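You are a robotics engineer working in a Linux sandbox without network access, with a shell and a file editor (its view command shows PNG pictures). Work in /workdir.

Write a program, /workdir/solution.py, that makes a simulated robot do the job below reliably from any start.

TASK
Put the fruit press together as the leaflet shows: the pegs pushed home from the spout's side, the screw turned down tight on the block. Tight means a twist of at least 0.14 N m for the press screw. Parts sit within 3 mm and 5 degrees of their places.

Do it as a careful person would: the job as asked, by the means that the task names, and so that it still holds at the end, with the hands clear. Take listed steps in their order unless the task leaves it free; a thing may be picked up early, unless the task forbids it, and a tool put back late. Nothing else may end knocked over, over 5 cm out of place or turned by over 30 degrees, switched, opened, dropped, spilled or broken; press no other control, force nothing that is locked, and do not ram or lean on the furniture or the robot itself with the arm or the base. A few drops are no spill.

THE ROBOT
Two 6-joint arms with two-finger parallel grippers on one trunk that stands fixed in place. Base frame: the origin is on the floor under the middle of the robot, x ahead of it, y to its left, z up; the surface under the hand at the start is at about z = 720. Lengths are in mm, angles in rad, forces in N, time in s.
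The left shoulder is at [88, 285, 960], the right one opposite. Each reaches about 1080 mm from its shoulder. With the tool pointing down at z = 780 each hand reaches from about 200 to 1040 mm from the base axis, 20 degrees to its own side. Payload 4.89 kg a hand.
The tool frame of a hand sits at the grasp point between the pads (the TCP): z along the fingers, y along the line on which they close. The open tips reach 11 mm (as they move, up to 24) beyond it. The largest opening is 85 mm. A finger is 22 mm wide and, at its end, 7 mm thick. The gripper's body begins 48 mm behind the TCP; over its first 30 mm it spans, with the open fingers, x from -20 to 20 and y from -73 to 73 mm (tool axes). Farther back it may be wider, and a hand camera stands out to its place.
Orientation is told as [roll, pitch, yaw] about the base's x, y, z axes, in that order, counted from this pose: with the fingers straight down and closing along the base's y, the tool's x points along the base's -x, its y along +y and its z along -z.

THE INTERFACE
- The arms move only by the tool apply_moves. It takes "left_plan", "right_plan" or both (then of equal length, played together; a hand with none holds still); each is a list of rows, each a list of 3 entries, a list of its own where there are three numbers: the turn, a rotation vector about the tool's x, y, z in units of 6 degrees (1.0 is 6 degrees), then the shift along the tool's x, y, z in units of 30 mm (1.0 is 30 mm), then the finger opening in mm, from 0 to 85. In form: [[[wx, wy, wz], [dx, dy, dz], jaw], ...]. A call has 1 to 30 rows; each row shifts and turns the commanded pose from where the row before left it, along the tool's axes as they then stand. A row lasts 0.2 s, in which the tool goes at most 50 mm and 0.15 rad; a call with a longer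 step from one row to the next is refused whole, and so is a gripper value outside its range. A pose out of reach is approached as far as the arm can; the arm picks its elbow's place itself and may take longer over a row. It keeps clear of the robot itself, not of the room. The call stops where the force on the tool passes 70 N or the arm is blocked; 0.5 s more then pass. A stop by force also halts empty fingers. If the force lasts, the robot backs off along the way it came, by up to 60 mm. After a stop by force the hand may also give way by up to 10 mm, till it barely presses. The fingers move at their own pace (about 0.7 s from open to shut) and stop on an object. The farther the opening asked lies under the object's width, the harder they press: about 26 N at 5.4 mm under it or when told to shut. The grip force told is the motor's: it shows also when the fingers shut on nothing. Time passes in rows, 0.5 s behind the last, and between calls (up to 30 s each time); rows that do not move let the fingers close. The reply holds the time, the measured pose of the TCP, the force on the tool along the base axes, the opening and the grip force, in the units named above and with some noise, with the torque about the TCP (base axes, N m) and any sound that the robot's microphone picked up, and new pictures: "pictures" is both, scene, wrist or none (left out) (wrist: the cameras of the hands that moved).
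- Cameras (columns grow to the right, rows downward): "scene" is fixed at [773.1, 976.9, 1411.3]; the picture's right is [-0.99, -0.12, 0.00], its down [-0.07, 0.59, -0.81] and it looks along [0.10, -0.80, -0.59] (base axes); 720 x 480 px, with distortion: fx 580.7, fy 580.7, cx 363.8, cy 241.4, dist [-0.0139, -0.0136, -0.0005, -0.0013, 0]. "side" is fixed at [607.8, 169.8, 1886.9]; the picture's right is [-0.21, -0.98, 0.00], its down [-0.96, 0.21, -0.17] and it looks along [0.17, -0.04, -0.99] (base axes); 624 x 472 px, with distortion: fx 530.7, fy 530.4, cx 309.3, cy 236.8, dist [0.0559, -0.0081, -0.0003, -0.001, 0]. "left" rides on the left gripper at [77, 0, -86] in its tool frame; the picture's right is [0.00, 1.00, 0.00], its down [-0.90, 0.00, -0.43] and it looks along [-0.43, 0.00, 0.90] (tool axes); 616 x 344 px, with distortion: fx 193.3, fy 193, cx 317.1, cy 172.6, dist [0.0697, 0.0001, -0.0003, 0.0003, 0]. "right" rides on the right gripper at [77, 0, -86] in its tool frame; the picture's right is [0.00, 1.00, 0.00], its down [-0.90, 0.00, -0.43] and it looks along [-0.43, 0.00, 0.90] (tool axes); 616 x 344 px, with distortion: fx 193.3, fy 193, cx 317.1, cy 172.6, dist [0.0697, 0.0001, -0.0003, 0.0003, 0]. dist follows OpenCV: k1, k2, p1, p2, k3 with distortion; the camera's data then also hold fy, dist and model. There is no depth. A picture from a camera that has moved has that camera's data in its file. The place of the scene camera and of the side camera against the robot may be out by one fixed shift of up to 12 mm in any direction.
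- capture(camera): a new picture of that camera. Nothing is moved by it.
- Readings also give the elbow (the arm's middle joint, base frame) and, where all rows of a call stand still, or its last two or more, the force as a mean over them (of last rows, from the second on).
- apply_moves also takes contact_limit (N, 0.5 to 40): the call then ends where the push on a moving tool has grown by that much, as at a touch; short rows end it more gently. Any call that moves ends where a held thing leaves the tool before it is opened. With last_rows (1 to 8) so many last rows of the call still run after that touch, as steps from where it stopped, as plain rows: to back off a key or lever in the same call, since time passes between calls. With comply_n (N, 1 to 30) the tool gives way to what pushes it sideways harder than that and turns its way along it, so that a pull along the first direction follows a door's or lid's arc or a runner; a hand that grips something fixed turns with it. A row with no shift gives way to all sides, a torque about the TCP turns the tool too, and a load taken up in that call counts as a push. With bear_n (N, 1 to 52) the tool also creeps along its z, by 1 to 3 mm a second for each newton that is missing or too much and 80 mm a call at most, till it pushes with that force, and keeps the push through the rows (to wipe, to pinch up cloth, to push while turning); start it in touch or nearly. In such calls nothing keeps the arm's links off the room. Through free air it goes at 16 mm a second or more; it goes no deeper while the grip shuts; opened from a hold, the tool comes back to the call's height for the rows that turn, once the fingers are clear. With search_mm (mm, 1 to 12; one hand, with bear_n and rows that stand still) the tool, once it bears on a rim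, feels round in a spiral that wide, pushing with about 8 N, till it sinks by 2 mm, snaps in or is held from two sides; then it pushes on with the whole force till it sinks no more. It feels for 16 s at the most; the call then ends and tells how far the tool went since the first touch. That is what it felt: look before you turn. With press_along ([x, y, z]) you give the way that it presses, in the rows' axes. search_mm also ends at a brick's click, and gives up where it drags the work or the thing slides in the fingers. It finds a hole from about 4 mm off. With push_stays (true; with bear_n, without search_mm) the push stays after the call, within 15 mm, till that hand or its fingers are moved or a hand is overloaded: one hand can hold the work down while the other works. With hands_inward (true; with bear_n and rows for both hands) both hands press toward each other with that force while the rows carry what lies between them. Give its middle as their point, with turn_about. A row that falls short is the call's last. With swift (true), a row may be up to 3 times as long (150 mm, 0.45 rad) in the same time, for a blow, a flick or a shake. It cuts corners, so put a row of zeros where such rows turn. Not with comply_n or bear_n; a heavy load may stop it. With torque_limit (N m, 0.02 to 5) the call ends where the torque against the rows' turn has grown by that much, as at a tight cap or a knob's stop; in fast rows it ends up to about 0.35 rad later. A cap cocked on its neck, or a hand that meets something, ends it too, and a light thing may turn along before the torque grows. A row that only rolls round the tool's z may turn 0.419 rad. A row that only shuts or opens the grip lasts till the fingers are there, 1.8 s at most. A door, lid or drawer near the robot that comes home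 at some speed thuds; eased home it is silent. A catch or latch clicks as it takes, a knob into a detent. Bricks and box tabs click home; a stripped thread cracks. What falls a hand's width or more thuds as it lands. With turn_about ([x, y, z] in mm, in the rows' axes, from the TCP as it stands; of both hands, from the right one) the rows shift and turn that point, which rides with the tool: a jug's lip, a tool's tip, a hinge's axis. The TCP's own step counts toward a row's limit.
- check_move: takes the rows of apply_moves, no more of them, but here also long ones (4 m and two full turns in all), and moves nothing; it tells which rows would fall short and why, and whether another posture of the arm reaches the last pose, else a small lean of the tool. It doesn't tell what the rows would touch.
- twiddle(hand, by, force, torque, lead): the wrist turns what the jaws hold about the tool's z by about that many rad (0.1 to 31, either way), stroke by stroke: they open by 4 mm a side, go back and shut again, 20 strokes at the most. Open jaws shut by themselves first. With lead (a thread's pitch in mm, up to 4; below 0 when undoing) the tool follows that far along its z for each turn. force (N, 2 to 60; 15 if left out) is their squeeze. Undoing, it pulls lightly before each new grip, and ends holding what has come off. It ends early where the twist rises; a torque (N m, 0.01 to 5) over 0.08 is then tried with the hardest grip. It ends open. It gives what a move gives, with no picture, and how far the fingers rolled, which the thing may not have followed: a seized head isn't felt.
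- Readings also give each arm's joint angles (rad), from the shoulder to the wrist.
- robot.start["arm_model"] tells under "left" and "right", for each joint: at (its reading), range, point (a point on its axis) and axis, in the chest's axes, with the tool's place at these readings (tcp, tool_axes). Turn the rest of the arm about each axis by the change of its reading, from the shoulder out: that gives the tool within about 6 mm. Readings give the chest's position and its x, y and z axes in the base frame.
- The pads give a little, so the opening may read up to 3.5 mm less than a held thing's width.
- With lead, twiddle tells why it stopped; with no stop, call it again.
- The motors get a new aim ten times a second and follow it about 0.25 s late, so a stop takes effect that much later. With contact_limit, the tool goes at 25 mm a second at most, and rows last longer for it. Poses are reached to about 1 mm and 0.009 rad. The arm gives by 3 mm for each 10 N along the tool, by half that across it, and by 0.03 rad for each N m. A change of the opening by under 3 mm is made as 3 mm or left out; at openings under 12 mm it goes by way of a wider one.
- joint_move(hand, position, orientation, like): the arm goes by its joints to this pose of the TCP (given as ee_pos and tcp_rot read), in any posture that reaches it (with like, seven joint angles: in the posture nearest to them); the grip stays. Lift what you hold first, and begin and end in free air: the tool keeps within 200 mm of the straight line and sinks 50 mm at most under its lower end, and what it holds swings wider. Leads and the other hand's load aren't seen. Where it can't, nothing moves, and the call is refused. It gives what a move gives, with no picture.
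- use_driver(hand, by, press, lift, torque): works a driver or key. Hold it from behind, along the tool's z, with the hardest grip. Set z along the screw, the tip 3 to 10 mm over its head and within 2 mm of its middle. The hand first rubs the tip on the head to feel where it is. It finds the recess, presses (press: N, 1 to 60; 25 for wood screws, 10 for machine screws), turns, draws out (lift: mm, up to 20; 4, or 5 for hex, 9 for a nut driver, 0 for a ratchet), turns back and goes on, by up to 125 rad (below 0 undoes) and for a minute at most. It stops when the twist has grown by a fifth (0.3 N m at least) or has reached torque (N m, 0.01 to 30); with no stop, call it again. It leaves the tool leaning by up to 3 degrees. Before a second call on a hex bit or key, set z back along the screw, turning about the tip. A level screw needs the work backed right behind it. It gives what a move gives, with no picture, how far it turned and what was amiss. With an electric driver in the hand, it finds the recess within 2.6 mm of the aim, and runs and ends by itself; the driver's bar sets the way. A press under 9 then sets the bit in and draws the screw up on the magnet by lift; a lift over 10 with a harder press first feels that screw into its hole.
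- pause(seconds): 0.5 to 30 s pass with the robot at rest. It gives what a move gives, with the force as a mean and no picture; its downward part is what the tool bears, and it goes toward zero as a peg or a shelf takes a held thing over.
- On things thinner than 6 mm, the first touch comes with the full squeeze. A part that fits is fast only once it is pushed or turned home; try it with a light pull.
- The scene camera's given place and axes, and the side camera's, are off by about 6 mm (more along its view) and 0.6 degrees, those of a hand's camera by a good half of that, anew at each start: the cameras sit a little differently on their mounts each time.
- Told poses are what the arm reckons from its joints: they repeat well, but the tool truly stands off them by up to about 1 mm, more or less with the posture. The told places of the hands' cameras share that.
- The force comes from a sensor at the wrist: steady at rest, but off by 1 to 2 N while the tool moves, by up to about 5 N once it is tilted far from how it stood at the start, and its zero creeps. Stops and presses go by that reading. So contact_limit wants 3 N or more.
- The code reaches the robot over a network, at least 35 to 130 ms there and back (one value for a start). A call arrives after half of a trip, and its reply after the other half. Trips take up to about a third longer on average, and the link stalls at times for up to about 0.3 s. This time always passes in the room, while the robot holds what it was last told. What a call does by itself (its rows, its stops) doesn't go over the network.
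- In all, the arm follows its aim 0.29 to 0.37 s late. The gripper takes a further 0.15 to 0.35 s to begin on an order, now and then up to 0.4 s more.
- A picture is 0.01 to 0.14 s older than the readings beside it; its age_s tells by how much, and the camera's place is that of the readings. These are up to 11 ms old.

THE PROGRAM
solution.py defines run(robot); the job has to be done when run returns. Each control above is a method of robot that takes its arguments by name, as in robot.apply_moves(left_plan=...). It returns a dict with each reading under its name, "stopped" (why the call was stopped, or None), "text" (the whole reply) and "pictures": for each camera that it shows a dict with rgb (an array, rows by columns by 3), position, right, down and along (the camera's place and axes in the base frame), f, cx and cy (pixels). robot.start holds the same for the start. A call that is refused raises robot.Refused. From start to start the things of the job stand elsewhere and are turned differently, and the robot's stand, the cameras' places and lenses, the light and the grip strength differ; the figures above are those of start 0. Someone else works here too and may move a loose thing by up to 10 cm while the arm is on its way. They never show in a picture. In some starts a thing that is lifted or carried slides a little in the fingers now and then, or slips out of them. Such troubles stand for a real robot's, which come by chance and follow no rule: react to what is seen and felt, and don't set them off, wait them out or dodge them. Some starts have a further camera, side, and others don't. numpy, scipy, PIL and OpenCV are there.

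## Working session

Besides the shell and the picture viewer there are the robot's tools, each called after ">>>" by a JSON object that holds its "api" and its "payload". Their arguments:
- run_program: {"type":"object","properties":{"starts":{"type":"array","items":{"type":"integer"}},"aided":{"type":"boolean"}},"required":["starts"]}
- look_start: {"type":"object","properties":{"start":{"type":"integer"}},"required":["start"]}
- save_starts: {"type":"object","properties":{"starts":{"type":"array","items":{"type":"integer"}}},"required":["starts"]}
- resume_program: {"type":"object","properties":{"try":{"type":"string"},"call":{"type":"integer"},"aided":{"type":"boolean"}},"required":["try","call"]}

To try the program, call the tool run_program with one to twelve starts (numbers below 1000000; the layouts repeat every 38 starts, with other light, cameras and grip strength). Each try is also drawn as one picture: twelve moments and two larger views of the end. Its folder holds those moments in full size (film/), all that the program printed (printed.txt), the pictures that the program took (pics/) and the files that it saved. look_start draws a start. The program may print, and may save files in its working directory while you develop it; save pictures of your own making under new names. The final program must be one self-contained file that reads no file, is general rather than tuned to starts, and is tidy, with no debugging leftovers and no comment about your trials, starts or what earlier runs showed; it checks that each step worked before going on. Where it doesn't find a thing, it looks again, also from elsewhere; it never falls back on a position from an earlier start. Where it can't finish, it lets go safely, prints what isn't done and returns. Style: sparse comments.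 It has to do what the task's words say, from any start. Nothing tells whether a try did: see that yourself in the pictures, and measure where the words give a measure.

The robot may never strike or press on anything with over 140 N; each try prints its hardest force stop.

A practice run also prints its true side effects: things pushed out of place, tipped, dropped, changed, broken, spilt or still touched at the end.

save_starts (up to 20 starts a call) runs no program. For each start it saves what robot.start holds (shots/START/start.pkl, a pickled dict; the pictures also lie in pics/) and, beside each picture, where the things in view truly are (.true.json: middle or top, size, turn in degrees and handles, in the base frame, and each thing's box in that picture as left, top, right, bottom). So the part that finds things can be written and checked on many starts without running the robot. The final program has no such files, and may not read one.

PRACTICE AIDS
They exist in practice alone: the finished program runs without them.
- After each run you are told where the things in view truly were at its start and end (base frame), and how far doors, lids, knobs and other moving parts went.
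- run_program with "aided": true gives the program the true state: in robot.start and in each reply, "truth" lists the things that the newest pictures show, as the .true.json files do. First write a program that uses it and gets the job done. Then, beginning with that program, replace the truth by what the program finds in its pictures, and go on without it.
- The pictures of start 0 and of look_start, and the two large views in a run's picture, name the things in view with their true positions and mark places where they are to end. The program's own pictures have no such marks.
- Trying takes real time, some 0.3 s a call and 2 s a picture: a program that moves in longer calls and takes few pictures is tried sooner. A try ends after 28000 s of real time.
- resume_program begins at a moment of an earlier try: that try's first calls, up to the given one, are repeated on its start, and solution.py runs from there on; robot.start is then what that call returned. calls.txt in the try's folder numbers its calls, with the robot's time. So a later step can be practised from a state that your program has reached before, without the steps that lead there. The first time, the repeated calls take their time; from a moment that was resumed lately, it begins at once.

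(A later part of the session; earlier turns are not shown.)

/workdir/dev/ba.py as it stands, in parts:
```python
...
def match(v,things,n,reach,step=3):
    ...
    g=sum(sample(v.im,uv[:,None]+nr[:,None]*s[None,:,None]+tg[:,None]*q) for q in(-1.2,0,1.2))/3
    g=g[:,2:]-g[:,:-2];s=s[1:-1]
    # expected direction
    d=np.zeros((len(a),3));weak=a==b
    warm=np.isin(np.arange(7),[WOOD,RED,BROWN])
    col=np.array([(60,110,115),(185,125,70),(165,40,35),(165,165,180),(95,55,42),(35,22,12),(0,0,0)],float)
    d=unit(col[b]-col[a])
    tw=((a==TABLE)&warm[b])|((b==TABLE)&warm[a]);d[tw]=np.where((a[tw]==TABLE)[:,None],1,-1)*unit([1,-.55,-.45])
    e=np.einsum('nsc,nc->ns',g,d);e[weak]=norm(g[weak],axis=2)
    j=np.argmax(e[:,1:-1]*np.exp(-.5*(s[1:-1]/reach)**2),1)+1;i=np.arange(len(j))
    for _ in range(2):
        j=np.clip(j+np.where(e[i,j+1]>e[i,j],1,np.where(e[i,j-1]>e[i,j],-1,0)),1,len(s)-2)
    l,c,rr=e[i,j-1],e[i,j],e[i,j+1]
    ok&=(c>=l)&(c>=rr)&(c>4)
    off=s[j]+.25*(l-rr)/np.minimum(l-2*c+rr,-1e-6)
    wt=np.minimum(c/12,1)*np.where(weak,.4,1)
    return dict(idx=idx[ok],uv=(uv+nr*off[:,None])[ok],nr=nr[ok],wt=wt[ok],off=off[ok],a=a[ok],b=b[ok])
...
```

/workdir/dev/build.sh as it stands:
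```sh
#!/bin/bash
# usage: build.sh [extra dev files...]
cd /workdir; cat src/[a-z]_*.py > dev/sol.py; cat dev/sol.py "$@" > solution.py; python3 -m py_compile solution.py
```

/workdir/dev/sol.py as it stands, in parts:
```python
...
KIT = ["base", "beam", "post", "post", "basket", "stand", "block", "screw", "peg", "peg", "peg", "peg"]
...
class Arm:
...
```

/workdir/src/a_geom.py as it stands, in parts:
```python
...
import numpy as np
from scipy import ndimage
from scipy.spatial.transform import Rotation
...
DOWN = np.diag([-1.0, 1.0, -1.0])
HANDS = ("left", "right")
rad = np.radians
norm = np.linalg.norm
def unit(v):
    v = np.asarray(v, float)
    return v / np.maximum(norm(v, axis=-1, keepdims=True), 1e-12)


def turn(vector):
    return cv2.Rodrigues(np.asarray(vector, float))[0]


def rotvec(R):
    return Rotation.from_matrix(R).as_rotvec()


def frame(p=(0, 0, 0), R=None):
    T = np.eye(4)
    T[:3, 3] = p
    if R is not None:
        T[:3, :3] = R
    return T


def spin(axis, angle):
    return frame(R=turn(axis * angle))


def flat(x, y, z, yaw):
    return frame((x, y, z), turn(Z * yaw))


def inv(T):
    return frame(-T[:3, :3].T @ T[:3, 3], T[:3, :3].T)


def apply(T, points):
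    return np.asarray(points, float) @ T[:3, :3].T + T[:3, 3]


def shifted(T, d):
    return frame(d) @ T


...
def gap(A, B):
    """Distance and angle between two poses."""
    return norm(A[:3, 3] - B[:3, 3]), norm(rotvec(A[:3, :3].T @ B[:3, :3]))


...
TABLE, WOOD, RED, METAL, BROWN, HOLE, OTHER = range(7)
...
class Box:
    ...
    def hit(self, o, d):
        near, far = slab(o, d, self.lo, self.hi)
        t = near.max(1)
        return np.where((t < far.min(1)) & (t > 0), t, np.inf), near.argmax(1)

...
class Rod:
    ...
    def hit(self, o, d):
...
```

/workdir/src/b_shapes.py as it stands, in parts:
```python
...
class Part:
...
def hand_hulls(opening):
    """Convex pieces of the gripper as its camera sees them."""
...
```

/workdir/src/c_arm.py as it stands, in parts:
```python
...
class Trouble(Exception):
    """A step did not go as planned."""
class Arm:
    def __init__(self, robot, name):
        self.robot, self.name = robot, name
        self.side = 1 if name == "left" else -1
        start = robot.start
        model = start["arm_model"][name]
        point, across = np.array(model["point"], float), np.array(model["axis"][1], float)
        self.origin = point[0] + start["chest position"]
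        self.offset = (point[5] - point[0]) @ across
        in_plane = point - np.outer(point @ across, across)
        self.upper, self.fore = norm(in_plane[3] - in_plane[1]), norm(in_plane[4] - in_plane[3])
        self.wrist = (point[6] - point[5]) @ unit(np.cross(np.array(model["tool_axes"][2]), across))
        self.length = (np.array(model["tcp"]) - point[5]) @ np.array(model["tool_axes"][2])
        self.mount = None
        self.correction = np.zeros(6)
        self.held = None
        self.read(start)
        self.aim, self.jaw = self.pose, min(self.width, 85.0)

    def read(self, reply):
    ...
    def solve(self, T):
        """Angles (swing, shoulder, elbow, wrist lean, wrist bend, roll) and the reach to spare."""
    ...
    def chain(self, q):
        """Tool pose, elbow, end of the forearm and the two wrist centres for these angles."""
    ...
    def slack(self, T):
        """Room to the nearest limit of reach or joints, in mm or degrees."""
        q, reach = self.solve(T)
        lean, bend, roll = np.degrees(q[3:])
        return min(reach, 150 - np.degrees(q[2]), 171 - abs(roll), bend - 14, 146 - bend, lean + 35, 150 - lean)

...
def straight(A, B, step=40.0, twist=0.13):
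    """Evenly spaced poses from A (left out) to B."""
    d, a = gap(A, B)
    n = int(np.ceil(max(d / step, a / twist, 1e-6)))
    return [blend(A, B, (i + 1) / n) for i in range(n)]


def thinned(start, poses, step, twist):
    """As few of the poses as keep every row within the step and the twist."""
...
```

```bash
cd /workdir; cat > src/d_vision.py <<'E'


# ---------------------------------------------------------------- seeing

COLOURS = np.array([(62, 108, 110), (165, 115, 65), (150, 42, 36), (160, 160, 170), (85, 55, 44), (35, 22, 12), (0, 0, 0)])
WARM = np.isin(np.arange(7), (WOOD, RED, BROWN))
CELL = 3.0
GRID = np.stack(np.meshgrid(np.arange(300, 1350, CELL), np.arange(-800, 900, CELL), indexing="ij"), -1)

# Expected deviations of a pose: three shifts in mm, three turns in hundredths of a radian.
ON_TABLE = np.array([30, 30, 0, 0, 0, 30.0])
STANDING = np.array([10, 10, 0.7, 0.3, 0.3, 10])
ANY_WAY = np.array([8, 8, 8, 10, 10, 10.0])
IN_FINGERS = np.array([10, 0.7, 10, 1.5, 20, 1.5])


def bump(x):
    return frame(x[:3], turn(x[3:] / 100))


def lookup(table, P):
    index = np.round((P[..., :2] - GRID[0, 0]) / CELL).astype(int)
    return table[np.clip(index[..., 0], 0, GRID.shape[0] - 1), np.clip(index[..., 1], 0, GRID.shape[1] - 1)]


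def pixels(image, uv):
    uv = uv.astype(np.float32)
    return cv2.remap(image, uv[..., 0], uv[..., 1], cv2.INTER_LINEAR, borderMode=cv2.BORDER_REPLICATE)


def camera_pose(picture):
    u, _, vt = np.linalg.svd(np.array([picture["right"], picture["down"], picture["along"]], float).T)
    return frame(picture["position"], u @ vt)


class View:
    """A picture from a hand's camera, with both grippers masked out."""

    def __init__(self, picture, arm, other):
        self.arm, self.told = arm, camera_pose(picture)
        self.tool = self.told @ inv(arm.mount)
        self.f = np.array([picture["f"], picture.get("fy", picture["f"])], float)
        self.c = np.array([picture["cx"], picture["cy"]], float)
        self.dist = np.array(picture.get("dist", np.zeros(5)), float)
        self.image = cv2.GaussianBlur(np.asarray(picture["rgb"], np.float32), (0, 0), 0.6)
        self.update()
        hidden = np.zeros(self.image.shape[:2], np.uint8)
        for hull in hand_hulls(arm.width):
            cv2.fillConvexPoly(hidden, cv2.convexHull(np.round(self.project(apply(self.tool, hull))).astype(np.int32)), 1)
        for *centre, r in other.balls(other.pose, other.width):
            C = apply(inv(self.pose), centre)
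            if C[2] > 0.4 * norm(C) and C[2] > r + 10:
                size = (r + 4) * self.f[0] * norm(C) / C[2] ** 2
                cv2.circle(hidden, np.round(self.project(np.array(centre))).astype(int).tolist(), int(size), 1, -1)
        hidden[[0, -1]] = hidden[:, [0, -1]] = 1
        self.room = cv2.distanceTransform(1 - hidden, cv2.DIST_L2, 3)

    def update(self):
        self.pose = self.told @ bump(self.arm.correction)
        self.eye, self.back = self.pose[:3, 3], inv(self.pose)

    def project(self, P):
        C = apply(self.back, P)
        depth = np.maximum(C[..., 2], 1e-2)
        x, y = C[..., 0] / depth, C[..., 1] / depth
        r2 = np.minimum(x * x + y * y, 6)
        k1, k2, p1, p2, k3 = self.dist
        g = 1 + r2 * (k1 + r2 * (k2 + r2 * k3))
        uv = np.stack([x * g + 2 * p1 * x * y + p2 * (r2 + 2 * x * x), y * g + p1 * (r2 + 2 * y * y) + 2 * p2 * x * y], -1)
        return np.where(C[..., 2:] > 10, np.clip(uv * self.f + self.c, -5e3, 5e3), -5e3)

    def shows(self, uv, margin):
        rows, columns = self.room.shape
        index = np.round(uv).astype(int)
        return self.room[np.clip(index[..., 1], 0, rows - 1), np.clip(index[..., 0], 0, columns - 1)] > margin

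    def rays(self, uv):
        K = np.array([[self.f[0], 0, self.c[0]], [0, self.f[1], self.c[1]], [0, 0, 1]])
        xy = cv2.undistortPoints(uv.reshape(-1, 1, 2), K, self.dist).reshape(-1, 2)
        return unit(np.c_[xy, np.ones(len(xy))]) @ self.pose[:3, :3].T

    def bare(self):
        """How much each pixel looks like the blue-green table top."""
        r, g, b = np.moveaxis(self.image + 4, 2, 0)
        return np.clip(0.5 - (np.log(r / np.minimum(g, b * 1.15)) + 0.2) / 0.2, 0, 1)


class World:
    """What is known of the table and of the parts on it."""

    def __init__(self):
        self.parts = [Part(kind) for kind in KIT]
        self.z = 720.0
        self.table = self.ground = np.ones(GRID.shape[:2], bool)
        self.fixture_gap = np.full(GRID.shape[:2], 1e3)

    def known(self):
        return [p for p in self.parts if p.pose is not None]

    def cast(self, eye, rays):
        """Depth, material and face that each ray meets first."""
        depth, face = np.full(len(rays), np.inf), np.full(len(rays), -1)
        ground = eye + rays * ((self.z - eye[2]) / np.minimum(rays[:, 2], -1e-3))[:, None]
        stuff = np.where(lookup(self.ground, ground), TABLE, OTHER)
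        for n, part in enumerate(self.known()):
            to = part.middle() - eye
            near = np.flatnonzero(to @ to - (rays @ to) ** 2 < part.shape.radius ** 2)
            if not len(near):
                continue
            o, d = apply(inv(part.pose), eye), rays[near] @ part.pose[:3, :3]
            for m, solid in enumerate(part.shape.solids):
                t, side = solid.hit(o, d)
                first = t < depth[near]
                k = near[first]
                depth[k], stuff[k], face[k] = t[first], solid.stuff, (n * 20 + m) * 4 + side[first]
        return depth, stuff, face

    def outline(self, view, part):
        """The part's edges that the view should show, with the change of colour expected across each."""
        distance = norm(part.middle() - view.eye)
        if distance > 520:
            return None
        eye, step = apply(inv(part.pose), view.eye), np.clip(distance / 65, 1.6, 6)
        edges = [(p, d, np.full(len(p), i)) for i, s in enumerate(part.shape.solids) if s.traced
                 for p, d in s.edges(eye, step)]
        P, D, solid = (np.concatenate(column) for column in zip(*edges))
        uv = view.project(apply(part.pose, P))
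        along = view.project(apply(part.pose, P + 0.5 * D)) - uv
        keep = view.shows(uv, 3.5) & (norm(along, axis=1) * norm(P - eye, axis=1) > 0.12 * view.f[0])
        if keep.sum() < 6:
            return None
        P, solid, uv, normal = P[keep], solid[keep], uv[keep], unit(along[keep])[:, ::-1] * (1, -1)
        to = apply(part.pose, P) - view.eye
        beside = view.rays(np.vstack([uv + normal * s for s in (-2, -0.15, 0.15, 2)]))
        depth, stuff, face = (a.reshape(5, -1) for a in self.cast(view.eye, np.vstack([unit(to), beside])))
        a, b = stuff[2], stuff[3]
        keep = (depth[0] > norm(to, axis=1) - 1) & (face[2] != face[3]) & (stuff[1] == a) & (stuff[4] == b)
        change = unit(COLOURS[b] - COLOURS[a])
        change[(a == TABLE) & WARM[b]] = unit((1, -0.55, -0.45))
        change[(b == TABLE) & WARM[a]] = -unit((1, -0.55, -0.45))
        vague = (a == b) | (a == OTHER) | (b == OTHER)
        return [column[keep] for column in (P, normal, change, vague, solid)] if keep.sum() >= 6 else None

    @staticmethod
    def measure(view, part, outline, reach):
        """Offsets in pixels from the outline to the nearest fitting edges, and their contrasts."""
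        P, normal, change, vague, _ = outline
        uv = view.project(apply(part.pose, P))
        s = np.arange(-reach - 1, reach + 1.01, 0.5)
        line = uv[:, None] + normal[:, None] * s[None, :, None]
        along = (normal[:, ::-1] * (1, -1))[:, None]
        profile = sum(pixels(view.image, line + along * q) for q in (-1.2, 0, 1.2)) / 3
        slope, s = profile[:, 2:] - profile[:, :-2], s[1:-1]
        e = np.where(vague[:, None], norm(slope, axis=2), np.einsum("nsc,nc->ns", slope, change))
        e = e * view.shows(line[:, 1:-1], 2) * 100 / np.maximum(profile.mean((1, 2)), 45)[:, None]
        peak = (e[:, 1:-1] >= e[:, :-2]) & (e[:, 1:-1] > e[:, 2:])
        j = np.argmax(e[:, 1:-1] * peak * np.exp(-0.5 * (s[1:-1] / reach) ** 2), 1)
        i = np.arange(len(j))
        before, top, after = e[i, j], e[i, j + 1], e[i, j + 2]
        offset = s[j + 1] + 0.25 * np.clip((before - after) / np.minimum(before - 2 * top + after, -1e-6), -1, 1)
        return offset, top * peak[i, j]

    def quality(self, views, part):
        """The share of the part's clear edges that the views confirm, and how many there are."""
        seen, found = np.zeros((2, len(part.shape.solids)))
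        for view in views:
            outline = self.outline(view, part)
            if outline is not None:
                offset, contrast = self.measure(view, part, outline, 3)
                clear, solid = ~outline[3], outline[4]
                np.add.at(seen, solid, clear)
                np.add.at(found, solid, clear & (np.abs(offset) < 1.2) & (contrast > 4))
        weight = np.sqrt(seen)
        return (weight * found / np.maximum(seen, 1)).sum() / max(weight.sum(), 1e-6), seen.sum()

    def fit(self, views, freedom, reaches=(9, 7, 5, 3, 2, 1.5), calibrate=False):
        """Moves the parts in freedom ({part: deviations}) until their edges lie on those of the views."""
        parts, arms = list(freedom), list({v.arm: 0 for v in views}) if calibrate else []
        spread = np.concatenate([freedom[p] for p in parts] + [(4, 4, 4, 0.5, 0.5, 0.5)] * len(arms) + [[5 * calibrate]])
        total, outlines = np.zeros(len(spread)), {}
        pivots = [p.holder.pose @ frame((0, 0, 10)) if p.holder else frame(p.middle()) for p in parts]
        for number, reach in enumerate(reaches):
            H, g = np.zeros((len(spread), len(spread))), np.zeros(len(spread))
            for view, (n, part) in itertools.product(views, enumerate(parts)):
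                if number % 2 == 0:
                    outlines[view, part] = self.outline(view, part)
                outline = outlines[view, part]
                if outline is None:
                    continue
                offset, contrast = self.measure(view, part, outline, reach)
                W = apply(part.pose, outline[0])
                uv = view.project(W)
                G = np.stack([((view.project(W + 0.1 * e) - uv) * outline[1]).sum(1) * 10 for e in np.eye(3)], 1)
                J = np.zeros((len(W), len(spread)))
                movers = [(n, pivots[n], 1)] + ([(len(parts) + arms.index(view.arm), view.pose, -1)] if calibrate else [])
                for k, F, sign in movers:
                    J[:, 6 * k:6 * k + 6] = sign * np.c_[G @ F[:3, :3], np.cross(W - F[:3, 3], G) @ F[:3, :3] / 100]
                J[:, -1] = G[:, 2]
                w = np.clip(contrast / 12, 0, 1) * (contrast > 3.5) * np.where(outline[3], 0.35, 1)
                w = w * (np.abs(G).max(1) < 20) / (1 + (offset / max(0.3 * reach, 0.5)) ** 2)
                H += J.T @ (J * w[:, None])
                g += J.T @ (w * offset)
            step = spread * np.linalg.solve(H * np.outer(spread, spread) + np.eye(len(spread)),
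                                            spread * g - total / np.maximum(spread, 1e-9))
            total += step
            self.z += step[-1]
            for n, part in enumerate(parts):
                part.pose = shifted(pivots[n] @ bump(step[6 * n:6 * n + 6]) @ inv(pivots[n]) @ part.pose, Z * step[-1])
            for n, arm in enumerate(arms, len(parts)):
                arm.correction = arm.correction + step[6 * n:6 * n + 6]
            for view in views:
                view.update()

    def occupancy(self, views, height):
        """For each cell, how far the views agree that something is there at this height; 1 where unseen."""
        P = np.dstack([GRID, np.full(GRID.shape[:2], self.z + height)])
        bare, weight = np.zeros((2, *GRID.shape[:2]))
        for view in views:
            uv = view.project(P)
            w = view.shows(uv, 4) * (200 / norm(P - view.eye, axis=2)) ** 3
            bare += w * pixels(view.bare(), uv)
            weight += w
        return np.where(weight > 0.01, 1 - np.clip(bare / np.maximum(weight, 1e-9) * 1.8, 0, 1), 1).astype(np.float32)

    def footprint(self, part, margin, cells=GRID, pose=None):
        pose = part.pose if pose is None else pose
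        covered = np.zeros(cells.shape[:2], bool)
        near = norm(cells - part.middle(pose)[:2], axis=2) < part.shape.radius + margin
        for height in (part.shape.level, 24, 40):
            P = np.c_[cells[near], np.full(near.sum(), self.z + height)]
            covered[near] |= part.distance(P, pose) < margin
        return covered

    def map_table(self, views):
        labels, count = ndimage.label(ndimage.binary_opening(self.occupancy(views, 0) < 0.3, iterations=2))
        if not count:
            raise Trouble("no table is in view")
        top = np.argwhere(labels == 1 + np.argmax(np.bincount(labels.ravel())[1:]))
        table = np.zeros(GRID.shape[:2], np.uint8)
        cv2.fillConvexPoly(table, cv2.convexHull(top[:, ::-1].astype(np.int32)), 1)
        self.table = self.ground = table > 0

    def map_fixtures(self, views):
        """Whatever stands on the table and is no part, such as the leaflet, is kept clear of."""
        rest = (self.occupancy(views, 4) > 0.5) & self.table
        for part in self.known():
            rest &= ~self.footprint(part, 30)
        rest = ndimage.binary_opening(rest, iterations=12)
        self.ground = self.table & ~ndimage.binary_dilation(rest, iterations=3)
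        if rest.any():
            self.fixture_gap = ndimage.distance_transform_edt(~rest) * CELL

    def guesses(self, part, occupied, count=5):
        """The poses on the table at which the part's footprint matches best."""
        shape, found = part.shape, []
        half = int(shape.radius / CELL) + 6
        cells = np.stack(np.meshgrid(*[np.arange(-half, half + 1) * CELL] * 2, indexing="ij"), -1)
        for rest in shape.rests:
            best, best_yaw = np.full(occupied.shape, -1.0), np.zeros(occupied.shape)
            for yaw in np.arange(0, shape.yaws + 1e-6, 7 / shape.radius):
                inside = self.footprint(part, 0.8, cells, flat(0, 0, self.z, yaw) @ rest)
                ring = ndimage.binary_dilation(inside, iterations=5) & ~ndimage.binary_dilation(inside)
                score = cv2.filter2D(occupied, -1, (inside / inside.sum() - ring / ring.sum()).astype(np.float32),
                                     borderType=cv2.BORDER_CONSTANT)
                best_yaw[score > best] = yaw
                best = np.maximum(best, score)
            for i, j in np.argwhere((best == ndimage.maximum_filter(best, 11)) & (best > 0.25)):
                found.append((best[i, j], flat(*GRID[i, j], self.z, best_yaw[i, j]), rest))
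        found.sort(key=lambda entry: -entry[0])
        turns = (0, np.pi) if shape.yaws > np.pi else (0,)
        return [[place @ spin(Z, t) @ rest for t in turns] for _, place, rest in found[:count]]

    def freedom(self, part):
        return ON_TABLE + (0, 0, 1, 2, 2, 0) if part.kind == "screw" else ON_TABLE

    def detect(self, views, parts):
        """Looks for these parts, of unknown place, on the table."""
        maps = {}
        for part in parts:
            level = part.shape.level
            if level not in maps:
                maps[level] = self.occupancy(views, level) * self.ground
            occupied = maps[level].copy()
            for other in self.known():
                occupied[self.footprint(other, 7)] = 0
            best = (0.5, None)
            for variants in self.guesses(part, occupied):
                for part.pose in variants:
                    near = sorted(views, key=lambda v: norm(v.eye - part.middle()) + 1e3 * (
                        not v.shows(v.project(part.middle()), 12)))[:4]
                    self.fit(near, {part: self.freedom(part)})
                    score, edges = self.quality(near, part)
                    if score > best[0] and edges > 25:
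                        best = (score, part.pose)
                if best[0] > 0.72:
                    break
            part.pose = best[1]
            log("detect", part.kind, round(best[0], 2))
E
cat > src/e_motion.py <<'E'


# ---------------------------------------------------------------- moving

def pointing(yaw, lean=0.0):
    """The tool's axes: straight down with the camera behind, leant ahead, then turned by yaw."""
    return turn(Z * yaw) @ turn(-Y * lean) @ DOWN


class Rig:
    """The two arms in the world that they see."""

    def __init__(self, robot):
        self.robot, self.world = robot, World()
        self.left, self.right = self.arms = [Arm(robot, name) for name in HANDS]
        for arm in self.arms:
            arm.mount = inv(arm.pose) @ camera_pose(robot.start["pictures"][arm.name])

    def other(self, arm):
        return self.right if arm is self.left else self.left

    def note(self, reply):
        for arm in self.arms:
            arm.read(reply)
        return reply

    def play(self, plans, **options):
        """Runs {arm: poses} together. Returns why the call stopped early, if it did."""
        for first in range(0, max(map(len, plans.values())), 30):
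            chunks = {arm: poses[first:first + 30] for arm, poses in plans.items()}
            rows = {arm.name + "_plan": arm.rows(chunk, arm.jaw) for arm, chunk in chunks.items()}
            reply = self.note(self.robot.apply_moves(pictures="none", **rows, **options))
            stopped = reply["stopped"] or ("out of reach" if "out of reach" in reply["text"] else None)
            for arm, chunk in chunks.items():
                arm.aim = arm.pose if stopped else chunk[-1]
            if stopped:
                log("   stop:", stopped[:110])
                return stopped
        return None

    def check_grip(self, arm):
        part = arm.held
        if part and arm.width < arm.holding - 10.5 or part and arm.width < 1.5:
            arm.held = part.holder = part.pose = None
            raise Trouble(f"the {part.kind} slipped out of the {arm.name} hand")

    def line(self, arm, goal, step=30.0, **options):
        stopped = self.play({arm: straight(arm.aim, goal, step)}, **options)
        self.check_grip(arm)
        return stopped

    def move(self, arm, goal, step=30.0):
        """A straight move through free air."""
        if self.line(arm, goal, step) and gap(arm.pose, goal)[0] > 3:
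            raise Trouble(f"the {arm.name} arm was stopped on its way")

    def settle(self, arm, goal):
        """Like move, and takes out what error is left."""
        self.move(arm, goal)
        for _ in range(3):
            d, a = gap(arm.pose, goal)
            if d < 0.35 and a < rad(0.3):
                break
            arm.aim = arm.pose
            self.move(arm, goal)
        arm.aim = arm.pose

    def rest(self, seconds=0.5):
        self.note(self.robot.pause(seconds=seconds))

    def set_jaw(self, arm, opening):
        arm.jaw = float(np.clip(opening, 0, 85))
        self.play({arm: [arm.aim]})

    def see(self, arm):
        view = View(self.robot.capture(camera=arm.name)["pictures"][arm.name], arm, self.other(arm))
        arm.pose = view.tool
        if arm.held:
            arm.held.pose = arm.pose @ arm.held.grip
        return view

    def clearance(self, arm, poses, opening, load=None, ignore=(), alone=False):
        """For each pose, the room between the arm with its load (part, grip) and everything else."""
        balls = np.array([arm.balls(T, opening) for T in poses])
        if load:
            points = np.array([apply(T @ load[1], load[0].shape.points) for T in poses])
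            balls = np.concatenate([balls, np.dstack([points, np.zeros(points.shape[:2])])], 1)
        P, r, world = balls[..., :3], balls[..., 3], self.world
        room = P[..., 2] - world.z - r + 8 * (r == 0)
        room = np.minimum(room, np.maximum(lookup(world.fixture_gap, P), P[..., 2] - world.z - 280) - r)
        for part in world.known():
            if part not in ignore and part.holder is not arm and not (load and part is load[0]):
                room = np.minimum(room, part.distance(P) - r)
        if not alone:
            other = self.other(arm)
            theirs = other.balls(other.pose, other.width)
            theirs = theirs[theirs[:, 3] > 10]
            apart = cdist(P.reshape(-1, 3), theirs[:, :3]) - theirs[:, 3]
            room = np.minimum(room, apart.min(1).reshape(r.shape) - r - 20)
        return room.min(1)

    def raised(self, arm, T, height):
        """The pose at this height, drawn toward the shoulder as far as the reach demands."""
        inward = unit((arm.origin - T[:3, 3]) * (1, 1, 0))
        for back in range(0, 300, 12):
            up = shifted(T, Z * max(height - T[2, 3], 0) + inward * back)
            if arm.solve(up)[1] > 6:
                return up
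        return T

    def leg(self, arm, A, B, way):
        """Dense poses from A to B, along a straight line, the long way round or by the joints."""
        if way == "joints":
            a, b = arm.solve(A)[0], arm.solve(B)[0]
            n = 2 + int(max(np.abs(b - a) * (45, 45, 35, 16, 16, 16)))
            return [arm.chain(a + (b - a) * s)[0] for s in np.linspace(0, 1, n)[1:]]
        w = rotvec(B[:3, :3] @ A[:3, :3].T)
        if way == "round" and norm(w) > 1:
            w = w - unit(w) * 2 * np.pi
        n = 2 + int(max(gap(A, B)[0] / 18, norm(w) / 0.06))
        return [frame(A[:3, 3] * (1 - s) + B[:3, 3] * s, turn(w * s) @ A[:3, :3]) for s in np.linspace(0, 1, n)[1:]]

    def route(self, arm, goal, opening):
        start, load = arm.aim, (arm.held, arm.held.grip) if arm.held else None
        ends = self.clearance(arm, [start, goal], opening, load)
        level = arm.held is not None and arm.held.kind in ("base", "basket")
        top = max(start[2, 3], goal[2, 3])
        best = (-np.inf, None)
        for back, lift in itertools.product((0, 130, 260), (None, 0, 40, 80, 130, 190, 260)):
            corners = [start, goal]
            if lift is not None:
                corners[1:1] = ups = [self.raised(arm, T, top + lift) for T in corners]
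                if back:
                    corners[2:2] = [shifted(T, unit((arm.origin - T[:3, 3]) * (1, 1, 0)) * back) for T in ups]
            elif back:
                continue
            for way in ("line", "round") if level else ("line", "joints"):
                middle = len(corners) // 2 - 1
                legs = [self.leg(arm, A, B, way if k == middle else "line")
                        for k, (A, B) in enumerate(zip(corners, corners[1:]))]
                poses = [T for leg in legs for T in leg]
                q = np.array([arm.solve(T)[0] for T in [start] + poses])
                if np.abs(np.diff(q, axis=0)).max() > 0.3:
                    continue
                if min(map(arm.slack, poses)) < min(2, arm.slack(start) - 1, arm.slack(goal) - 1):
                    continue
                checked = poses[::2]
                away = np.array([[sum(gap(T, end) * np.array([1, 150])) for end in (start, goal)] for T in checked])
                wanted = np.minimum(22, (ends - 2 + 0.15 * away).min(1))
                spare = (self.clearance(arm, checked, opening, load) - wanted).min()
                if spare >= 0:
                    return legs
                best = max(best, (spare, legs), key=lambda entry: entry[0])
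                break
        if best[0] < -12:
            raise Trouble(f"the {arm.name} arm has no free way")
        return best[1]

    def travel(self, arm, goal, jaw=None):
        """Goes to the goal round whatever is in the way."""
        arm.aim = arm.pose
        if jaw is not None:
            arm.jaw = jaw
        step, twist = (24, 0.09) if arm.held else (44, 0.14)
        poses, last = [], arm.aim
        for leg in self.route(arm, goal, max(arm.width, arm.jaw)):
            if gap(last, leg[-1])[0] > 0.5 or len(leg) > 1:
                poses += thinned(last, leg, step, twist) + [leg[-1]]
                last = leg[-1]
        stopped = self.play({arm: poses or [goal]})
        self.check_grip(arm)
        if stopped and gap(arm.pose, goal)[0] > 3:
            raise Trouble(f"the {arm.name} arm was stopped on its way")

    def park(self, arm):
        home = frame((500, arm.side * 480, self.world.z + 290), pointing(0))
        if gap(arm.pose, home)[0] > 20:
            self.travel(arm, home)
E
sed -i 's/^from scipy import ndimage/from scipy import ndimage\nfrom scipy.spatial.distance import cdist/' src/a_geom.py
cat > src/f_look.py <<'E'


# ---------------------------------------------------------------- finding the parts

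# x, y (for the left arm), height over the table, yaw and lean in degrees.
STATIONS = [(620, 520, 200, 0, -15), (830, 520, 180, -80, -5), (840, 330, 170, 0, 15), (640, 280, 170, 85, 5),
            (630, 90, 190, 0, -15), (810, 130, 170, -75, 22), (820, 60, 170, 45, 15)]


class Watcher(Rig):
    def tour(self):
        views = []
        for arm in self.arms:
            self.park(self.other(arm))
            for x, y, height, yaw, lean in STATIONS:
                for extra in (0, 60, 120, 180):
                    T = frame((x, y * arm.side, self.world.z + height), pointing(rad(yaw) * arm.side, rad(lean)))
                    T = self.raised(arm, T, T[2, 3] + extra)
                    if arm.slack(T) > 3 and self.clearance(arm, [T], 40)[0] > 25:
                        self.travel(arm, T, 40)
                        views.append(self.see(arm))
                        break
        return views

    def first_look(self, views):
        world = self.world
        world.map_table(views)
        large = [p for p in world.parts if p.kind not in ("peg", "screw")]
        for reaches in ((6, 5, 4, 3, 2, 2), (3, 2, 2, 1.5)):
            world.detect(views, [p for p in large if p.pose is None])
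            if world.known():
                world.fit(views, {p: ON_TABLE for p in world.known()}, reaches, calibrate=True)
        world.detect(views, [p for p in world.parts if p.pose is None])
        world.map_fixtures(views)
E
cat > dev/hooks.py <<'E'


import pickle, time
LOG = []
def log(*a):
    print(*[np.round(x, 2) if isinstance(x, (np.ndarray, float)) else x for x in a], flush=True)
E
cat > dev/t_survey.py <<'E'
def run(robot):
    rig=Watcher(robot)
    cap=robot.capture; pics=[]
    see=rig.see
    class R:
        def __getattr__(s,k): return getattr(robot,k)
        def capture(s,camera):
            r=cap(camera=camera); pics.append((camera,r['pictures'][camera],{a.name:(a.pose,a.width) for a in rig.arms})); return r
    rig.robot=R()
    t=time.time()
    views=rig.tour()
    print(time.time()-t,time.process_time())
    pickle.dump((robot.start,pics),open('survey.pkl','wb'))
E
dev/build.sh dev/hooks.py dev/t_survey.py
```

```text
(no output)
```

>>> {"api": "run_program", "payload": {"starts": [1,2,4,11,13,16,21,22,28,30,31,37], "aided": true}}

```text
start 1: the program ran to its end; ended at 57 s after 30 calls; force stops 0; side effects: none; picture: runs/007_start1/film.png
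truly, at the start (base frame, mm): press base middle [870.0, -40.0, 764.0], turned -86.0 degrees; press post middle [809.0, 171.0, 738.0], turned -84.0 degrees; press post middle [802.0, 244.0, 738.0], turned -98.0 degrees; press peg middle [686.0, 93.0, 728.0], turned -93.0 degrees; press peg middle [714.0, 37.0, 728.0], turned -79.0 degrees; press peg middle [706.0, -23.0, 728.0], turned -70.0 degrees; press peg middle [695.0, -90.0, 728.0], turned -112.0 degrees; slatted basket middle [1049.0, -199.0, 760.0], turned -68.0 degrees; pressing block middle [687.0, -364.0, 743.0], turned -85.0 degrees; press beam middle [820.0, 329.0, 739.0], turned -1.0 degrees; press screw middle [820.0, -473.0, 737.0], turned -149.0 degrees; screw block middle [790.0, -340.0, 740.0], turned -90.0 degrees
truly, at the end (base frame, mm): press base middle [870.0, -40.0, 764.0], turned -86.0 degrees; press post middle [809.0, 171.0, 738.0], turned -84.0 degrees; press post middle [802.0, 244.0, 738.0], turned -98.0 degrees; press peg middle [686.0, 93.0, 728.0], turned -93.0 degrees; press peg middle [714.0, 37.0, 728.0], turned -79.0 degrees; press peg middle [706.0, -23.0, 728.0], turned -70.0 degrees; press peg middle [695.0, -90.0, 728.0], turned -112.0 degrees; slatted basket middle [1049.0, -199.0, 760.0], turned -68.0 degrees; pressing block middle [687.0, -364.0, 743.0], turned -85.0 degrees; press beam middle [820.0, 329.0, 739.0], turned -1.0 degrees; press screw middle [820.0, -473.0, 737.0], turned -149.0 degrees; screw block middle [790.0, -340.0, 740.0], turned -90.0 degrees
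48.80427312850952 0.996056483

start 2: the program ran to its end; ended at 56 s after 30 calls; force stops 0; side effects: none; picture: runs/007_start2/film.png
truly, at the start (base frame, mm): press base middle [987.0, -37.0, 764.0], turned 91.0 degrees; press post middle [924.0, 198.0, 738.0], turned -74.0 degrees; press post middle [921.0, 354.0, 738.0], turned -76.0 degrees; press peg middle [685.0, 206.0, 728.0], turned -104.0 degrees; press peg middle [682.0, 131.0, 728.0], turned -61.0 degrees; press peg middle [834.0, 94.0, 728.0], turned -60.0 degrees; press peg middle [825.0, -124.0, 728.0], turned -106.0 degrees; slatted basket middle [681.0, -170.0, 760.0], turned 88.0 degrees; pressing block middle [819.0, -20.0, 743.0], turned -77.0 degrees; press beam middle [854.0, 484.0, 739.0], turned 168.0 degrees; press screw middle [826.0, -329.0, 737.0], turned -29.0 degrees; screw block middle [790.0, -240.0, 740.0], turned -90.0 degrees
truly, at the end (base frame, mm): press base middle [987.0, -37.0, 764.0], turned 91.0 degrees; press post middle [924.0, 198.0, 738.0], turned -74.0 degrees; press post middle [921.0, 354.0, 738.0], turned -76.0 degrees; press peg middle [685.0, 206.0, 728.0], turned -104.0 degrees; press peg middle [682.0, 131.0, 728.0], turned -61.0 degrees; press peg middle [834.0, 94.0, 728.0], turned -60.0 degrees; press peg middle [825.0, -124.0, 728.0], turned -106.0 degrees; slatted basket middle [681.0, -170.0, 760.0], turned 88.0 degrees; pressing block middle [819.0, -20.0, 743.0], turned -77.0 degrees; press beam middle [854.0, 484.0, 739.0], turned 168.0 degrees; press screw middle [826.0, -329.0, 737.0], turned -29.0 degrees; screw block middle [790.0, -240.0, 740.0], turned -90.0 degrees
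49.754390239715576 1.00998319

start 4: the program ran to its end; ended at 57 s after 30 calls; force stops 0; side effects: none; picture: runs/007_start4/film.png
truly, at the start (base frame, mm): press base middle [843.0, 88.0, 764.0], turned 67.0 degrees; press post middle [785.0, 292.0, 738.0], turned -91.0 degrees; press post middle [784.0, 359.0, 738.0], turned -93.0 degrees; press peg middle [639.0, 174.0, 728.0], turned -96.0 degrees; press peg middle [636.0, 131.0, 728.0], turned -94.0 degrees; press peg middle [632.0, 67.0, 728.0], turned -101.0 degrees; press peg middle [656.0, -22.0, 728.0], turned -79.0 degrees; slatted basket middle [938.0, -150.0, 760.0], turned 36.0 degrees; pressing block middle [943.0, -287.0, 743.0], turned -136.0 degrees; press beam middle [875.0, 445.0, 739.0], turned -174.0 degrees; press screw middle [591.0, -146.0, 737.0], turned -113.0 degrees; screw block middle [740.0, -240.0, 740.0], turned -90.0 degrees
truly, at the end (base frame, mm): press base middle [843.0, 88.0, 764.0], turned 67.0 degrees; press post middle [785.0, 292.0, 738.0], turned -91.0 degrees; press post middle [784.0, 359.0, 738.0], turned -93.0 degrees; press peg middle [639.0, 174.0, 728.0], turned -96.0 degrees; press peg middle [636.0, 131.0, 728.0], turned -94.0 degrees; press peg middle [632.0, 67.0, 728.0], turned -101.0 degrees; press peg middle [656.0, -22.0, 728.0], turned -79.0 degrees; slatted basket middle [938.0, -150.0, 760.0], turned 36.0 degrees; pressing block middle [943.0, -287.0, 743.0], turned -136.0 degrees; press beam middle [875.0, 445.0, 739.0], turned -174.0 degrees; press screw middle [591.0, -146.0, 737.0], turned -113.0 degrees; screw block middle [740.0, -240.0, 740.0], turned -90.0 degrees
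47.98752284049988 0.97316257

start 11: the program ran to its end; ended at 56 s after 30 calls; force stops 0; side effects: none; picture: runs/007_start11/film.png
truly, at the start (base frame, mm): press base middle [1005.0, -112.0, 764.0], turned 113.0 degrees; press post middle [767.0, 166.0, 738.0], turned -99.0 degrees; press post middle [784.0, 230.0, 738.0], turned -89.0 degrees; press peg middle [655.0, 78.0, 728.0], turned -72.0 degrees; press peg middle [667.0, 29.0, 728.0], turned -90.0 degrees; press peg middle [772.0, -97.0, 728.0], turned -91.0 degrees; press peg middle [653.0, -78.0, 728.0], turned -78.0 degrees; slatted basket middle [632.0, -346.0, 760.0], turned 119.0 degrees; pressing block middle [794.0, 15.0, 743.0], turned 40.0 degrees; press beam middle [732.0, 363.0, 739.0], turned 5.0 degrees; press screw middle [881.0, -347.0, 737.0], turned -41.0 degrees; screw block middle [740.0, -340.0, 740.0], turned -90.0 degrees
truly, at the end (base frame, mm): press base middle [1005.0, -112.0, 764.0], turned 113.0 degrees; press post middle [767.0, 166.0, 738.0], turned -99.0 degrees; press post middle [784.0, 230.0, 738.0], turned -89.0 degrees; press peg middle [655.0, 78.0, 728.0], turned -72.0 degrees; press peg middle [667.0, 29.0, 728.0], turned -90.0 degrees; press peg middle [772.0, -97.0, 728.0], turned -91.0 degrees; press peg middle [653.0, -78.0, 728.0], turned -78.0 degrees; slatted basket middle [632.0, -346.0, 760.0], turned 119.0 degrees; pressing block middle [794.0, 15.0, 743.0], turned 40.0 degrees; press beam middle [732.0, 363.0, 739.0], turned 5.0 degrees; press screw middle [881.0, -347.0, 737.0], turned -41.0 degrees; screw block middle [740.0, -340.0, 740.0], turned -90.0 degrees
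48.747883558273315 1.025813587

start 13: the program ran to its end; ended at 56 s after 30 calls; force stops 0; side effects: none; picture: runs/007_start13/film.png
truly, at the start (base frame, mm): press base middle [836.0, -107.0, 764.0], turned -54.0 degrees; press post middle [916.0, 51.0, 738.0], turned -137.0 degrees; press post middle [950.0, 135.0, 738.0], turned -139.0 degrees; press peg middle [762.0, 144.0, 728.0], turned -136.0 degrees; press peg middle [725.0, 63.0, 728.0], turned -136.0 degrees; press peg middle [739.0, 107.0, 728.0], turned -127.0 degrees; press peg middle [678.0, 33.0, 728.0], turned -140.0 degrees; slatted basket middle [628.0, -430.0, 760.0], turned -70.0 degrees; pressing block middle [727.0, -361.0, 743.0], turned 116.0 degrees; press beam middle [1072.0, 292.0, 739.0], turned 48.0 degrees; press screw middle [605.0, -157.0, 737.0], turned -32.0 degrees; screw block middle [530.0, -233.0, 740.0], turned -135.0 degrees
truly, at the end (base frame, mm): press base middle [836.0, -107.0, 764.0], turned -54.0 degrees; press post middle [916.0, 51.0, 738.0], turned -137.0 degrees; press post middle [950.0, 135.0, 738.0], turned -139.0 degrees; press peg middle [762.0, 144.0, 728.0], turned -136.0 degrees; press peg middle [725.0, 63.0, 728.0], turned -136.0 degrees; press peg middle [739.0, 107.0, 728.0], turned -127.0 degrees; press peg middle [678.0, 33.0, 728.0], turned -140.0 degrees; slatted basket middle [628.0, -430.0, 760.0], turned -70.0 degrees; pressing block middle [727.0, -361.0, 743.0], turned 116.0 degrees; press beam middle [1072.0, 292.0, 739.0], turned 48.0 degrees; press screw middle [605.0, -157.0, 737.0], turned -32.0 degrees; screw block middle [530.0, -233.0, 740.0], turned -135.0 degrees; leaflet middle [1229.0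, -13.0, 853.0], turned -125.0 degrees
47.646639585494995 0.947452746

start 16: the program ran to its end; ended at 57 s after 30 calls; force stops 0; side effects: none; picture: runs/007_start16/film.png
truly, at the start (base frame, mm): press base middle [982.0, -9.0, 764.0], turned 169.0 degrees; press post middle [831.0, 212.0, 738.0], turned -75.0 degrees; press post middle [781.0, 292.0, 738.0], turned -88.0 degrees; press peg middle [761.0, 107.0, 728.0], turned -69.0 degrees; press peg middle [764.0, 7.0, 728.0], turned -121.0 degrees; press peg middle [646.0, 53.0, 728.0], turned -97.0 degrees; press peg middle [648.0, -20.0, 728.0], turned -83.0 degrees; slatted basket middle [938.0, -263.0, 760.0], turned -25.0 degrees; pressing block middle [652.0, -302.0, 743.0], turned -92.0 degrees; press beam middle [736.0, 438.0, 739.0], turned -35.0 degrees; press screw middle [733.0, -130.0, 737.0], turned 60.0 degrees; screw block middle [740.0, -290.0, 740.0], turned -90.0 degrees
truly, at the end (base frame, mm): press base middle [982.0, -9.0, 764.0], turned 169.0 degrees; press post middle [831.0, 212.0, 738.0], turned -75.0 degrees; press post middle [781.0, 292.0, 738.0], turned -88.0 degrees; press peg middle [761.0, 107.0, 728.0], turned -69.0 degrees; press peg middle [764.0, 7.0, 728.0], turned -121.0 degrees; press peg middle [646.0, 53.0, 728.0], turned -97.0 degrees; press peg middle [648.0, -20.0, 728.0], turned -83.0 degrees; slatted basket middle [938.0, -263.0, 760.0], turned -25.0 degrees; pressing block middle [652.0, -302.0, 743.0], turned -92.0 degrees; press beam middle [736.0, 438.0, 739.0], turned -35.0 degrees; press screw middle [733.0, -130.0, 737.0], turned 60.0 degrees; screw block middle [740.0, -290.0, 740.0], turned -90.0 degrees
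48.22766995429993 0.9386376

start 21: the program ran to its end; ended at 57 s after 30 calls; force stops 0; side effects: none; picture: runs/007_start21/film.png
truly, at the start (base frame, mm): press base middle [937.0, -17.0, 764.0], turned 101.0 degrees; press post middle [826.0, 184.0, 738.0], turned -89.0 degrees; press post middle [863.0, 240.0, 738.0], turned -85.0 degrees; press peg middle [736.0, 94.0, 728.0], turned -62.0 degrees; press peg middle [758.0, 39.0, 728.0], turned -90.0 degrees; press peg middle [769.0, -19.0, 728.0], turned -121.0 degrees; press peg middle [748.0, -85.0, 728.0], turned -110.0 degrees; slatted basket middle [829.0, -225.0, 760.0], turned -163.0 degrees; pressing block middle [700.0, -218.0, 743.0], turned -46.0 degrees; press beam middle [817.0, 380.0, 739.0], turned 156.0 degrees; press screw middle [885.0, -364.0, 737.0], turned -101.0 degrees; screw block middle [835.0, -351.0, 740.0], turned -99.0 degrees
truly, at the end (base frame, mm): press base middle [937.0, -17.0, 764.0], turned 101.0 degrees; press post middle [826.0, 184.0, 738.0], turned -89.0 degrees; press post middle [863.0, 240.0, 738.0], turned -85.0 degrees; press peg middle [736.0, 94.0, 728.0], turned -62.0 degrees; press peg middle [758.0, 39.0, 728.0], turned -90.0 degrees; press peg middle [769.0, -19.0, 728.0], turned -121.0 degrees; press peg middle [748.0, -85.0, 728.0], turned -110.0 degrees; slatted basket middle [829.0, -225.0, 760.0], turned -163.0 degrees; pressing block middle [700.0, -218.0, 743.0], turned -46.0 degrees; press beam middle [817.0, 380.0, 739.0], turned 156.0 degrees; press screw middle [885.0, -364.0, 737.0], turned -101.0 degrees; screw block middle [835.0, -351.0, 740.0], turned -99.0 degrees
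50.167635917663574 0.988328406

start 22: the program ran to its end; ended at 60 s after 30 calls; force stops 0; side effects: none; picture: runs/007_start22/film.png
truly, at the start (base frame, mm): press base middle [822.0, 1.0, 764.0], turned -179.0 degrees; press post middle [717.0, 246.0, 738.0], turned -96.0 degrees; press post middle [748.0, 305.0, 738.0], turned -90.0 degrees; press peg middle [633.0, 177.0, 728.0], turned -69.0 degrees; press peg middle [652.0, 113.0, 728.0], turned -88.0 degrees; press peg middle [617.0, 63.0, 728.0], turned -104.0 degrees; press peg middle [611.0, -31.0, 728.0], turned -60.0 degrees; slatted basket middle [963.0, -230.0, 760.0], turned 68.0 degrees; pressing block middle [629.0, -163.0, 743.0], turned 125.0 degrees; press beam middle [656.0, 443.0, 739.0], turned -136.0 degrees; press screw middle [791.0, -171.0, 737.0], turned 26.0 degrees; screw block middle [690.0, -290.0, 740.0], turned -90.0 degrees
truly, at the end (base frame, mm): press base middle [822.0, 1.0, 764.0], turned -179.0 degrees; press post middle [717.0, 246.0, 738.0], turned -96.0 degrees; press post middle [748.0, 305.0, 738.0], turned -90.0 degrees; press peg middle [633.0, 177.0, 728.0], turned -69.0 degrees; press peg middle [652.0, 113.0, 728.0], turned -88.0 degrees; press peg middle [617.0, 63.0, 728.0], turned -104.0 degrees; press peg middle [611.0, -31.0, 728.0], turned -60.0 degrees; slatted basket middle [963.0, -230.0, 760.0], turned 68.0 degrees; pressing block middle [629.0, -163.0, 743.0], turned 125.0 degrees; press beam middle [656.0, 443.0, 739.0], turned -136.0 degrees; press screw middle [791.0, -171.0, 737.0], turned 26.0 degrees; screw block middle [690.0, -290.0, 740.0], turned -90.0 degrees
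49.32183599472046 0.962946816

start 28: the program ran to its end; ended at 56 s after 30 calls; force stops 0; side effects: none; picture: runs/007_start28/film.png
truly, at the start (base frame, mm): press base middle [806.0, 111.0, 764.0], turned -78.0 degrees; press post middle [768.0, 295.0, 738.0], turned -86.0 degrees; press post middle [712.0, 390.0, 738.0], turned -89.0 degrees; press peg middle [636.0, 221.0, 728.0], turned -108.0 degrees; press peg middle [638.0, 126.0, 728.0], turned -103.0 degrees; press peg middle [640.0, -34.0, 728.0], turned -99.0 degrees; press peg middle [630.0, 39.0, 728.0], turned -79.0 degrees; slatted basket middle [814.0, -240.0, 760.0], turned -96.0 degrees; pressing block middle [685.0, -113.0, 743.0], turned 84.0 degrees; press beam middle [692.0, 500.0, 739.0], turned -176.0 degrees; press screw middle [614.0, -316.0, 737.0], turned 103.0 degrees; screw block middle [690.0, -240.0, 740.0], turned -90.0 degrees
truly, at the end (base frame, mm): press base middle [806.0, 111.0, 764.0], turned -78.0 degrees; press post middle [768.0, 295.0, 738.0], turned -86.0 degrees; press post middle [712.0, 390.0, 738.0], turned -89.0 degrees; press peg middle [636.0, 221.0, 728.0], turned -108.0 degrees; press peg middle [638.0, 126.0, 728.0], turned -103.0 degrees; press peg middle [640.0, -34.0, 728.0], turned -99.0 degrees; press peg middle [630.0, 39.0, 728.0], turned -79.0 degrees; slatted basket middle [814.0, -240.0, 760.0], turned -96.0 degrees; pressing block middle [685.0, -113.0, 743.0], turned 84.0 degrees; press beam middle [692.0, 500.0, 739.0], turned -176.0 degrees; press screw middle [614.0, -316.0, 737.0], turned 103.0 degrees; screw block middle [690.0, -240.0, 740.0], turned -90.0 degrees
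49.34880232810974 1.028688249

start 30: the program ran to its end; ended at 59 s after 30 calls; force stops 0; side effects: none; picture: runs/007_start30/film.png
truly, at the start (base frame, mm): press base middle [882.0, -138.0, 764.0], turned 96.0 degrees; press post middle [774.0, 112.0, 738.0], turned -92.0 degrees; press post middle [803.0, 229.0, 738.0], turned -71.0 degrees; press peg middle [711.0, 63.0, 728.0], turned -102.0 degrees; press peg middle [633.0, 9.0, 728.0], turned -75.0 degrees; press peg middle [729.0, -37.0, 728.0], turned -93.0 degrees; press peg middle [698.0, -134.0, 728.0], turned -90.0 degrees; slatted basket middle [963.0, -373.0, 760.0], turned 51.0 degrees; pressing block middle [712.0, -304.0, 743.0], turned -21.0 degrees; press beam middle [793.0, 349.0, 739.0], turned 13.0 degrees; press screw middle [726.0, -443.0, 737.0], turned 107.0 degrees; screw block middle [782.0, -430.0, 740.0], turned -56.0 degrees
truly, at the end (base frame, mm): press base middle [882.0, -138.0, 764.0], turned 96.0 degrees; press post middle [774.0, 112.0, 738.0], turned -92.0 degrees; press post middle [803.0, 229.0, 738.0], turned -71.0 degrees; press peg middle [711.0, 63.0, 728.0], turned -102.0 degrees; press peg middle [633.0, 9.0, 728.0], turned -75.0 degrees; press peg middle [729.0, -37.0, 728.0], turned -93.0 degrees; press peg middle [698.0, -134.0, 728.0], turned -90.0 degrees; slatted basket middle [963.0, -373.0, 760.0], turned 51.0 degrees; pressing block middle [712.0, -304.0, 743.0], turned -21.0 degrees; press beam middle [793.0, 349.0, 739.0], turned 13.0 degrees; press screw middle [726.0, -443.0, 737.0], turned 107.0 degrees; leaflet middle [1048.0, 256.0, 853.0], turned -93.0 degrees; screw block middle [782.0, -430.0, 740.0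], turned -56.0 degrees
52.20237183570862 1.144569982

start 31: the program ran to its end; ended at 57 s after 30 calls; force stops 0; side effects: none; picture: runs/007_start31/film.png
truly, at the start (base frame, mm): press base middle [935.0, -62.0, 764.0], turned -105.0 degrees; press post middle [786.0, 135.0, 738.0], turned -88.0 degrees; press post middle [900.0, 204.0, 738.0], turned -92.0 degrees; press peg middle [760.0, 44.0, 728.0], turned -76.0 degrees; press peg middle [702.0, -26.0, 728.0], turned -87.0 degrees; press peg middle [693.0, -80.0, 728.0], turned -65.0 degrees; press peg middle [725.0, -146.0, 728.0], turned -86.0 degrees; slatted basket middle [951.0, -321.0, 760.0], turned 103.0 degrees; pressing block middle [673.0, -259.0, 743.0], turned -160.0 degrees; press beam middle [807.0, 382.0, 739.0], turned 156.0 degrees; press screw middle [789.0, -338.0, 737.0], turned 176.0 degrees; screw block middle [794.0, -285.0, 740.0], turned -80.0 degrees
truly, at the end (base frame, mm): press base middle [935.0, -62.0, 764.0], turned -105.0 degrees; press post middle [786.0, 135.0, 738.0], turned -88.0 degrees; press post middle [900.0, 204.0, 738.0], turned -92.0 degrees; press peg middle [760.0, 44.0, 728.0], turned -76.0 degrees; press peg middle [702.0, -26.0, 728.0], turned -87.0 degrees; press peg middle [693.0, -80.0, 728.0], turned -65.0 degrees; press peg middle [725.0, -146.0, 728.0], turned -86.0 degrees; slatted basket middle [951.0, -321.0, 760.0], turned 103.0 degrees; pressing block middle [673.0, -259.0, 743.0], turned -160.0 degrees; press beam middle [807.0, 382.0, 739.0], turned 156.0 degrees; press screw middle [789.0, -338.0, 737.0], turned 176.0 degrees; screw block middle [794.0, -285.0, 740.0], turned -80.0 degrees
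49.5038845539093 1.070967332

start 37: the program ran to its end; ended at 57 s after 30 calls; force stops 0; side effects: none; picture: runs/007_start37/film.png
truly, at the start (base frame, mm): press base middle [824.0, -73.0, 764.0], turned 94.0 degrees; press post middle [734.0, 121.0, 738.0], turned -104.0 degrees; press post middle [731.0, 207.0, 738.0], turned -94.0 degrees; press peg middle [639.0, 23.0, 728.0], turned -97.0 degrees; press peg middle [637.0, -28.0, 728.0], turned -85.0 degrees; press peg middle [650.0, -96.0, 728.0], turned -99.0 degrees; press peg middle [661.0, -139.0, 728.0], turned -95.0 degrees; slatted basket middle [844.0, -295.0, 760.0], turned -107.0 degrees; pressing block middle [651.0, -220.0, 743.0], turned 120.0 degrees; press beam middle [767.0, 383.0, 739.0], turned -136.0 degrees; press screw middle [1014.0, -243.0, 737.0], turned -84.0 degrees; screw block middle [740.0, -390.0, 740.0], turned -90.0 degrees
truly, at the end (base frame, mm): press base middle [824.0, -73.0, 764.0], turned 94.0 degrees; press post middle [734.0, 121.0, 738.0], turned -104.0 degrees; press post middle [731.0, 207.0, 738.0], turned -94.0 degrees; press peg middle [639.0, 23.0, 728.0], turned -97.0 degrees; press peg middle [637.0, -28.0, 728.0], turned -85.0 degrees; press peg middle [650.0, -96.0, 728.0], turned -99.0 degrees; press peg middle [661.0, -139.0, 728.0], turned -95.0 degrees; slatted basket middle [844.0, -295.0, 760.0], turned -107.0 degrees; pressing block middle [651.0, -220.0, 743.0], turned 120.0 degrees; press beam middle [767.0, 383.0, 739.0], turned -136.0 degrees; press screw middle [1014.0, -243.0, 737.0], turned -84.0 degrees; leaflet middle [1084.0, 169.0, 853.0], turned -105.0 degrees; screw block middle [740.0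, -390.0, 740.0], turned -90.0 degrees
47.34420323371887 0.974529145
```

```bash
cd /workdir; ls runs; tail -n 3 runs/*start13/printed.txt; du -sh runs; df -h . | tail -1
```

```text
003_start0
004_start5
005_start0
006_start0
007_start1
007_start11
007_start13
007_start16
007_start2
007_start21
007_start22
007_start28
007_start30
007_start31
007_start37
007_start4
47.646639585494995 0.947452746
362M	runs
/dev/vda        252G  2.0G   80G   3% /
```

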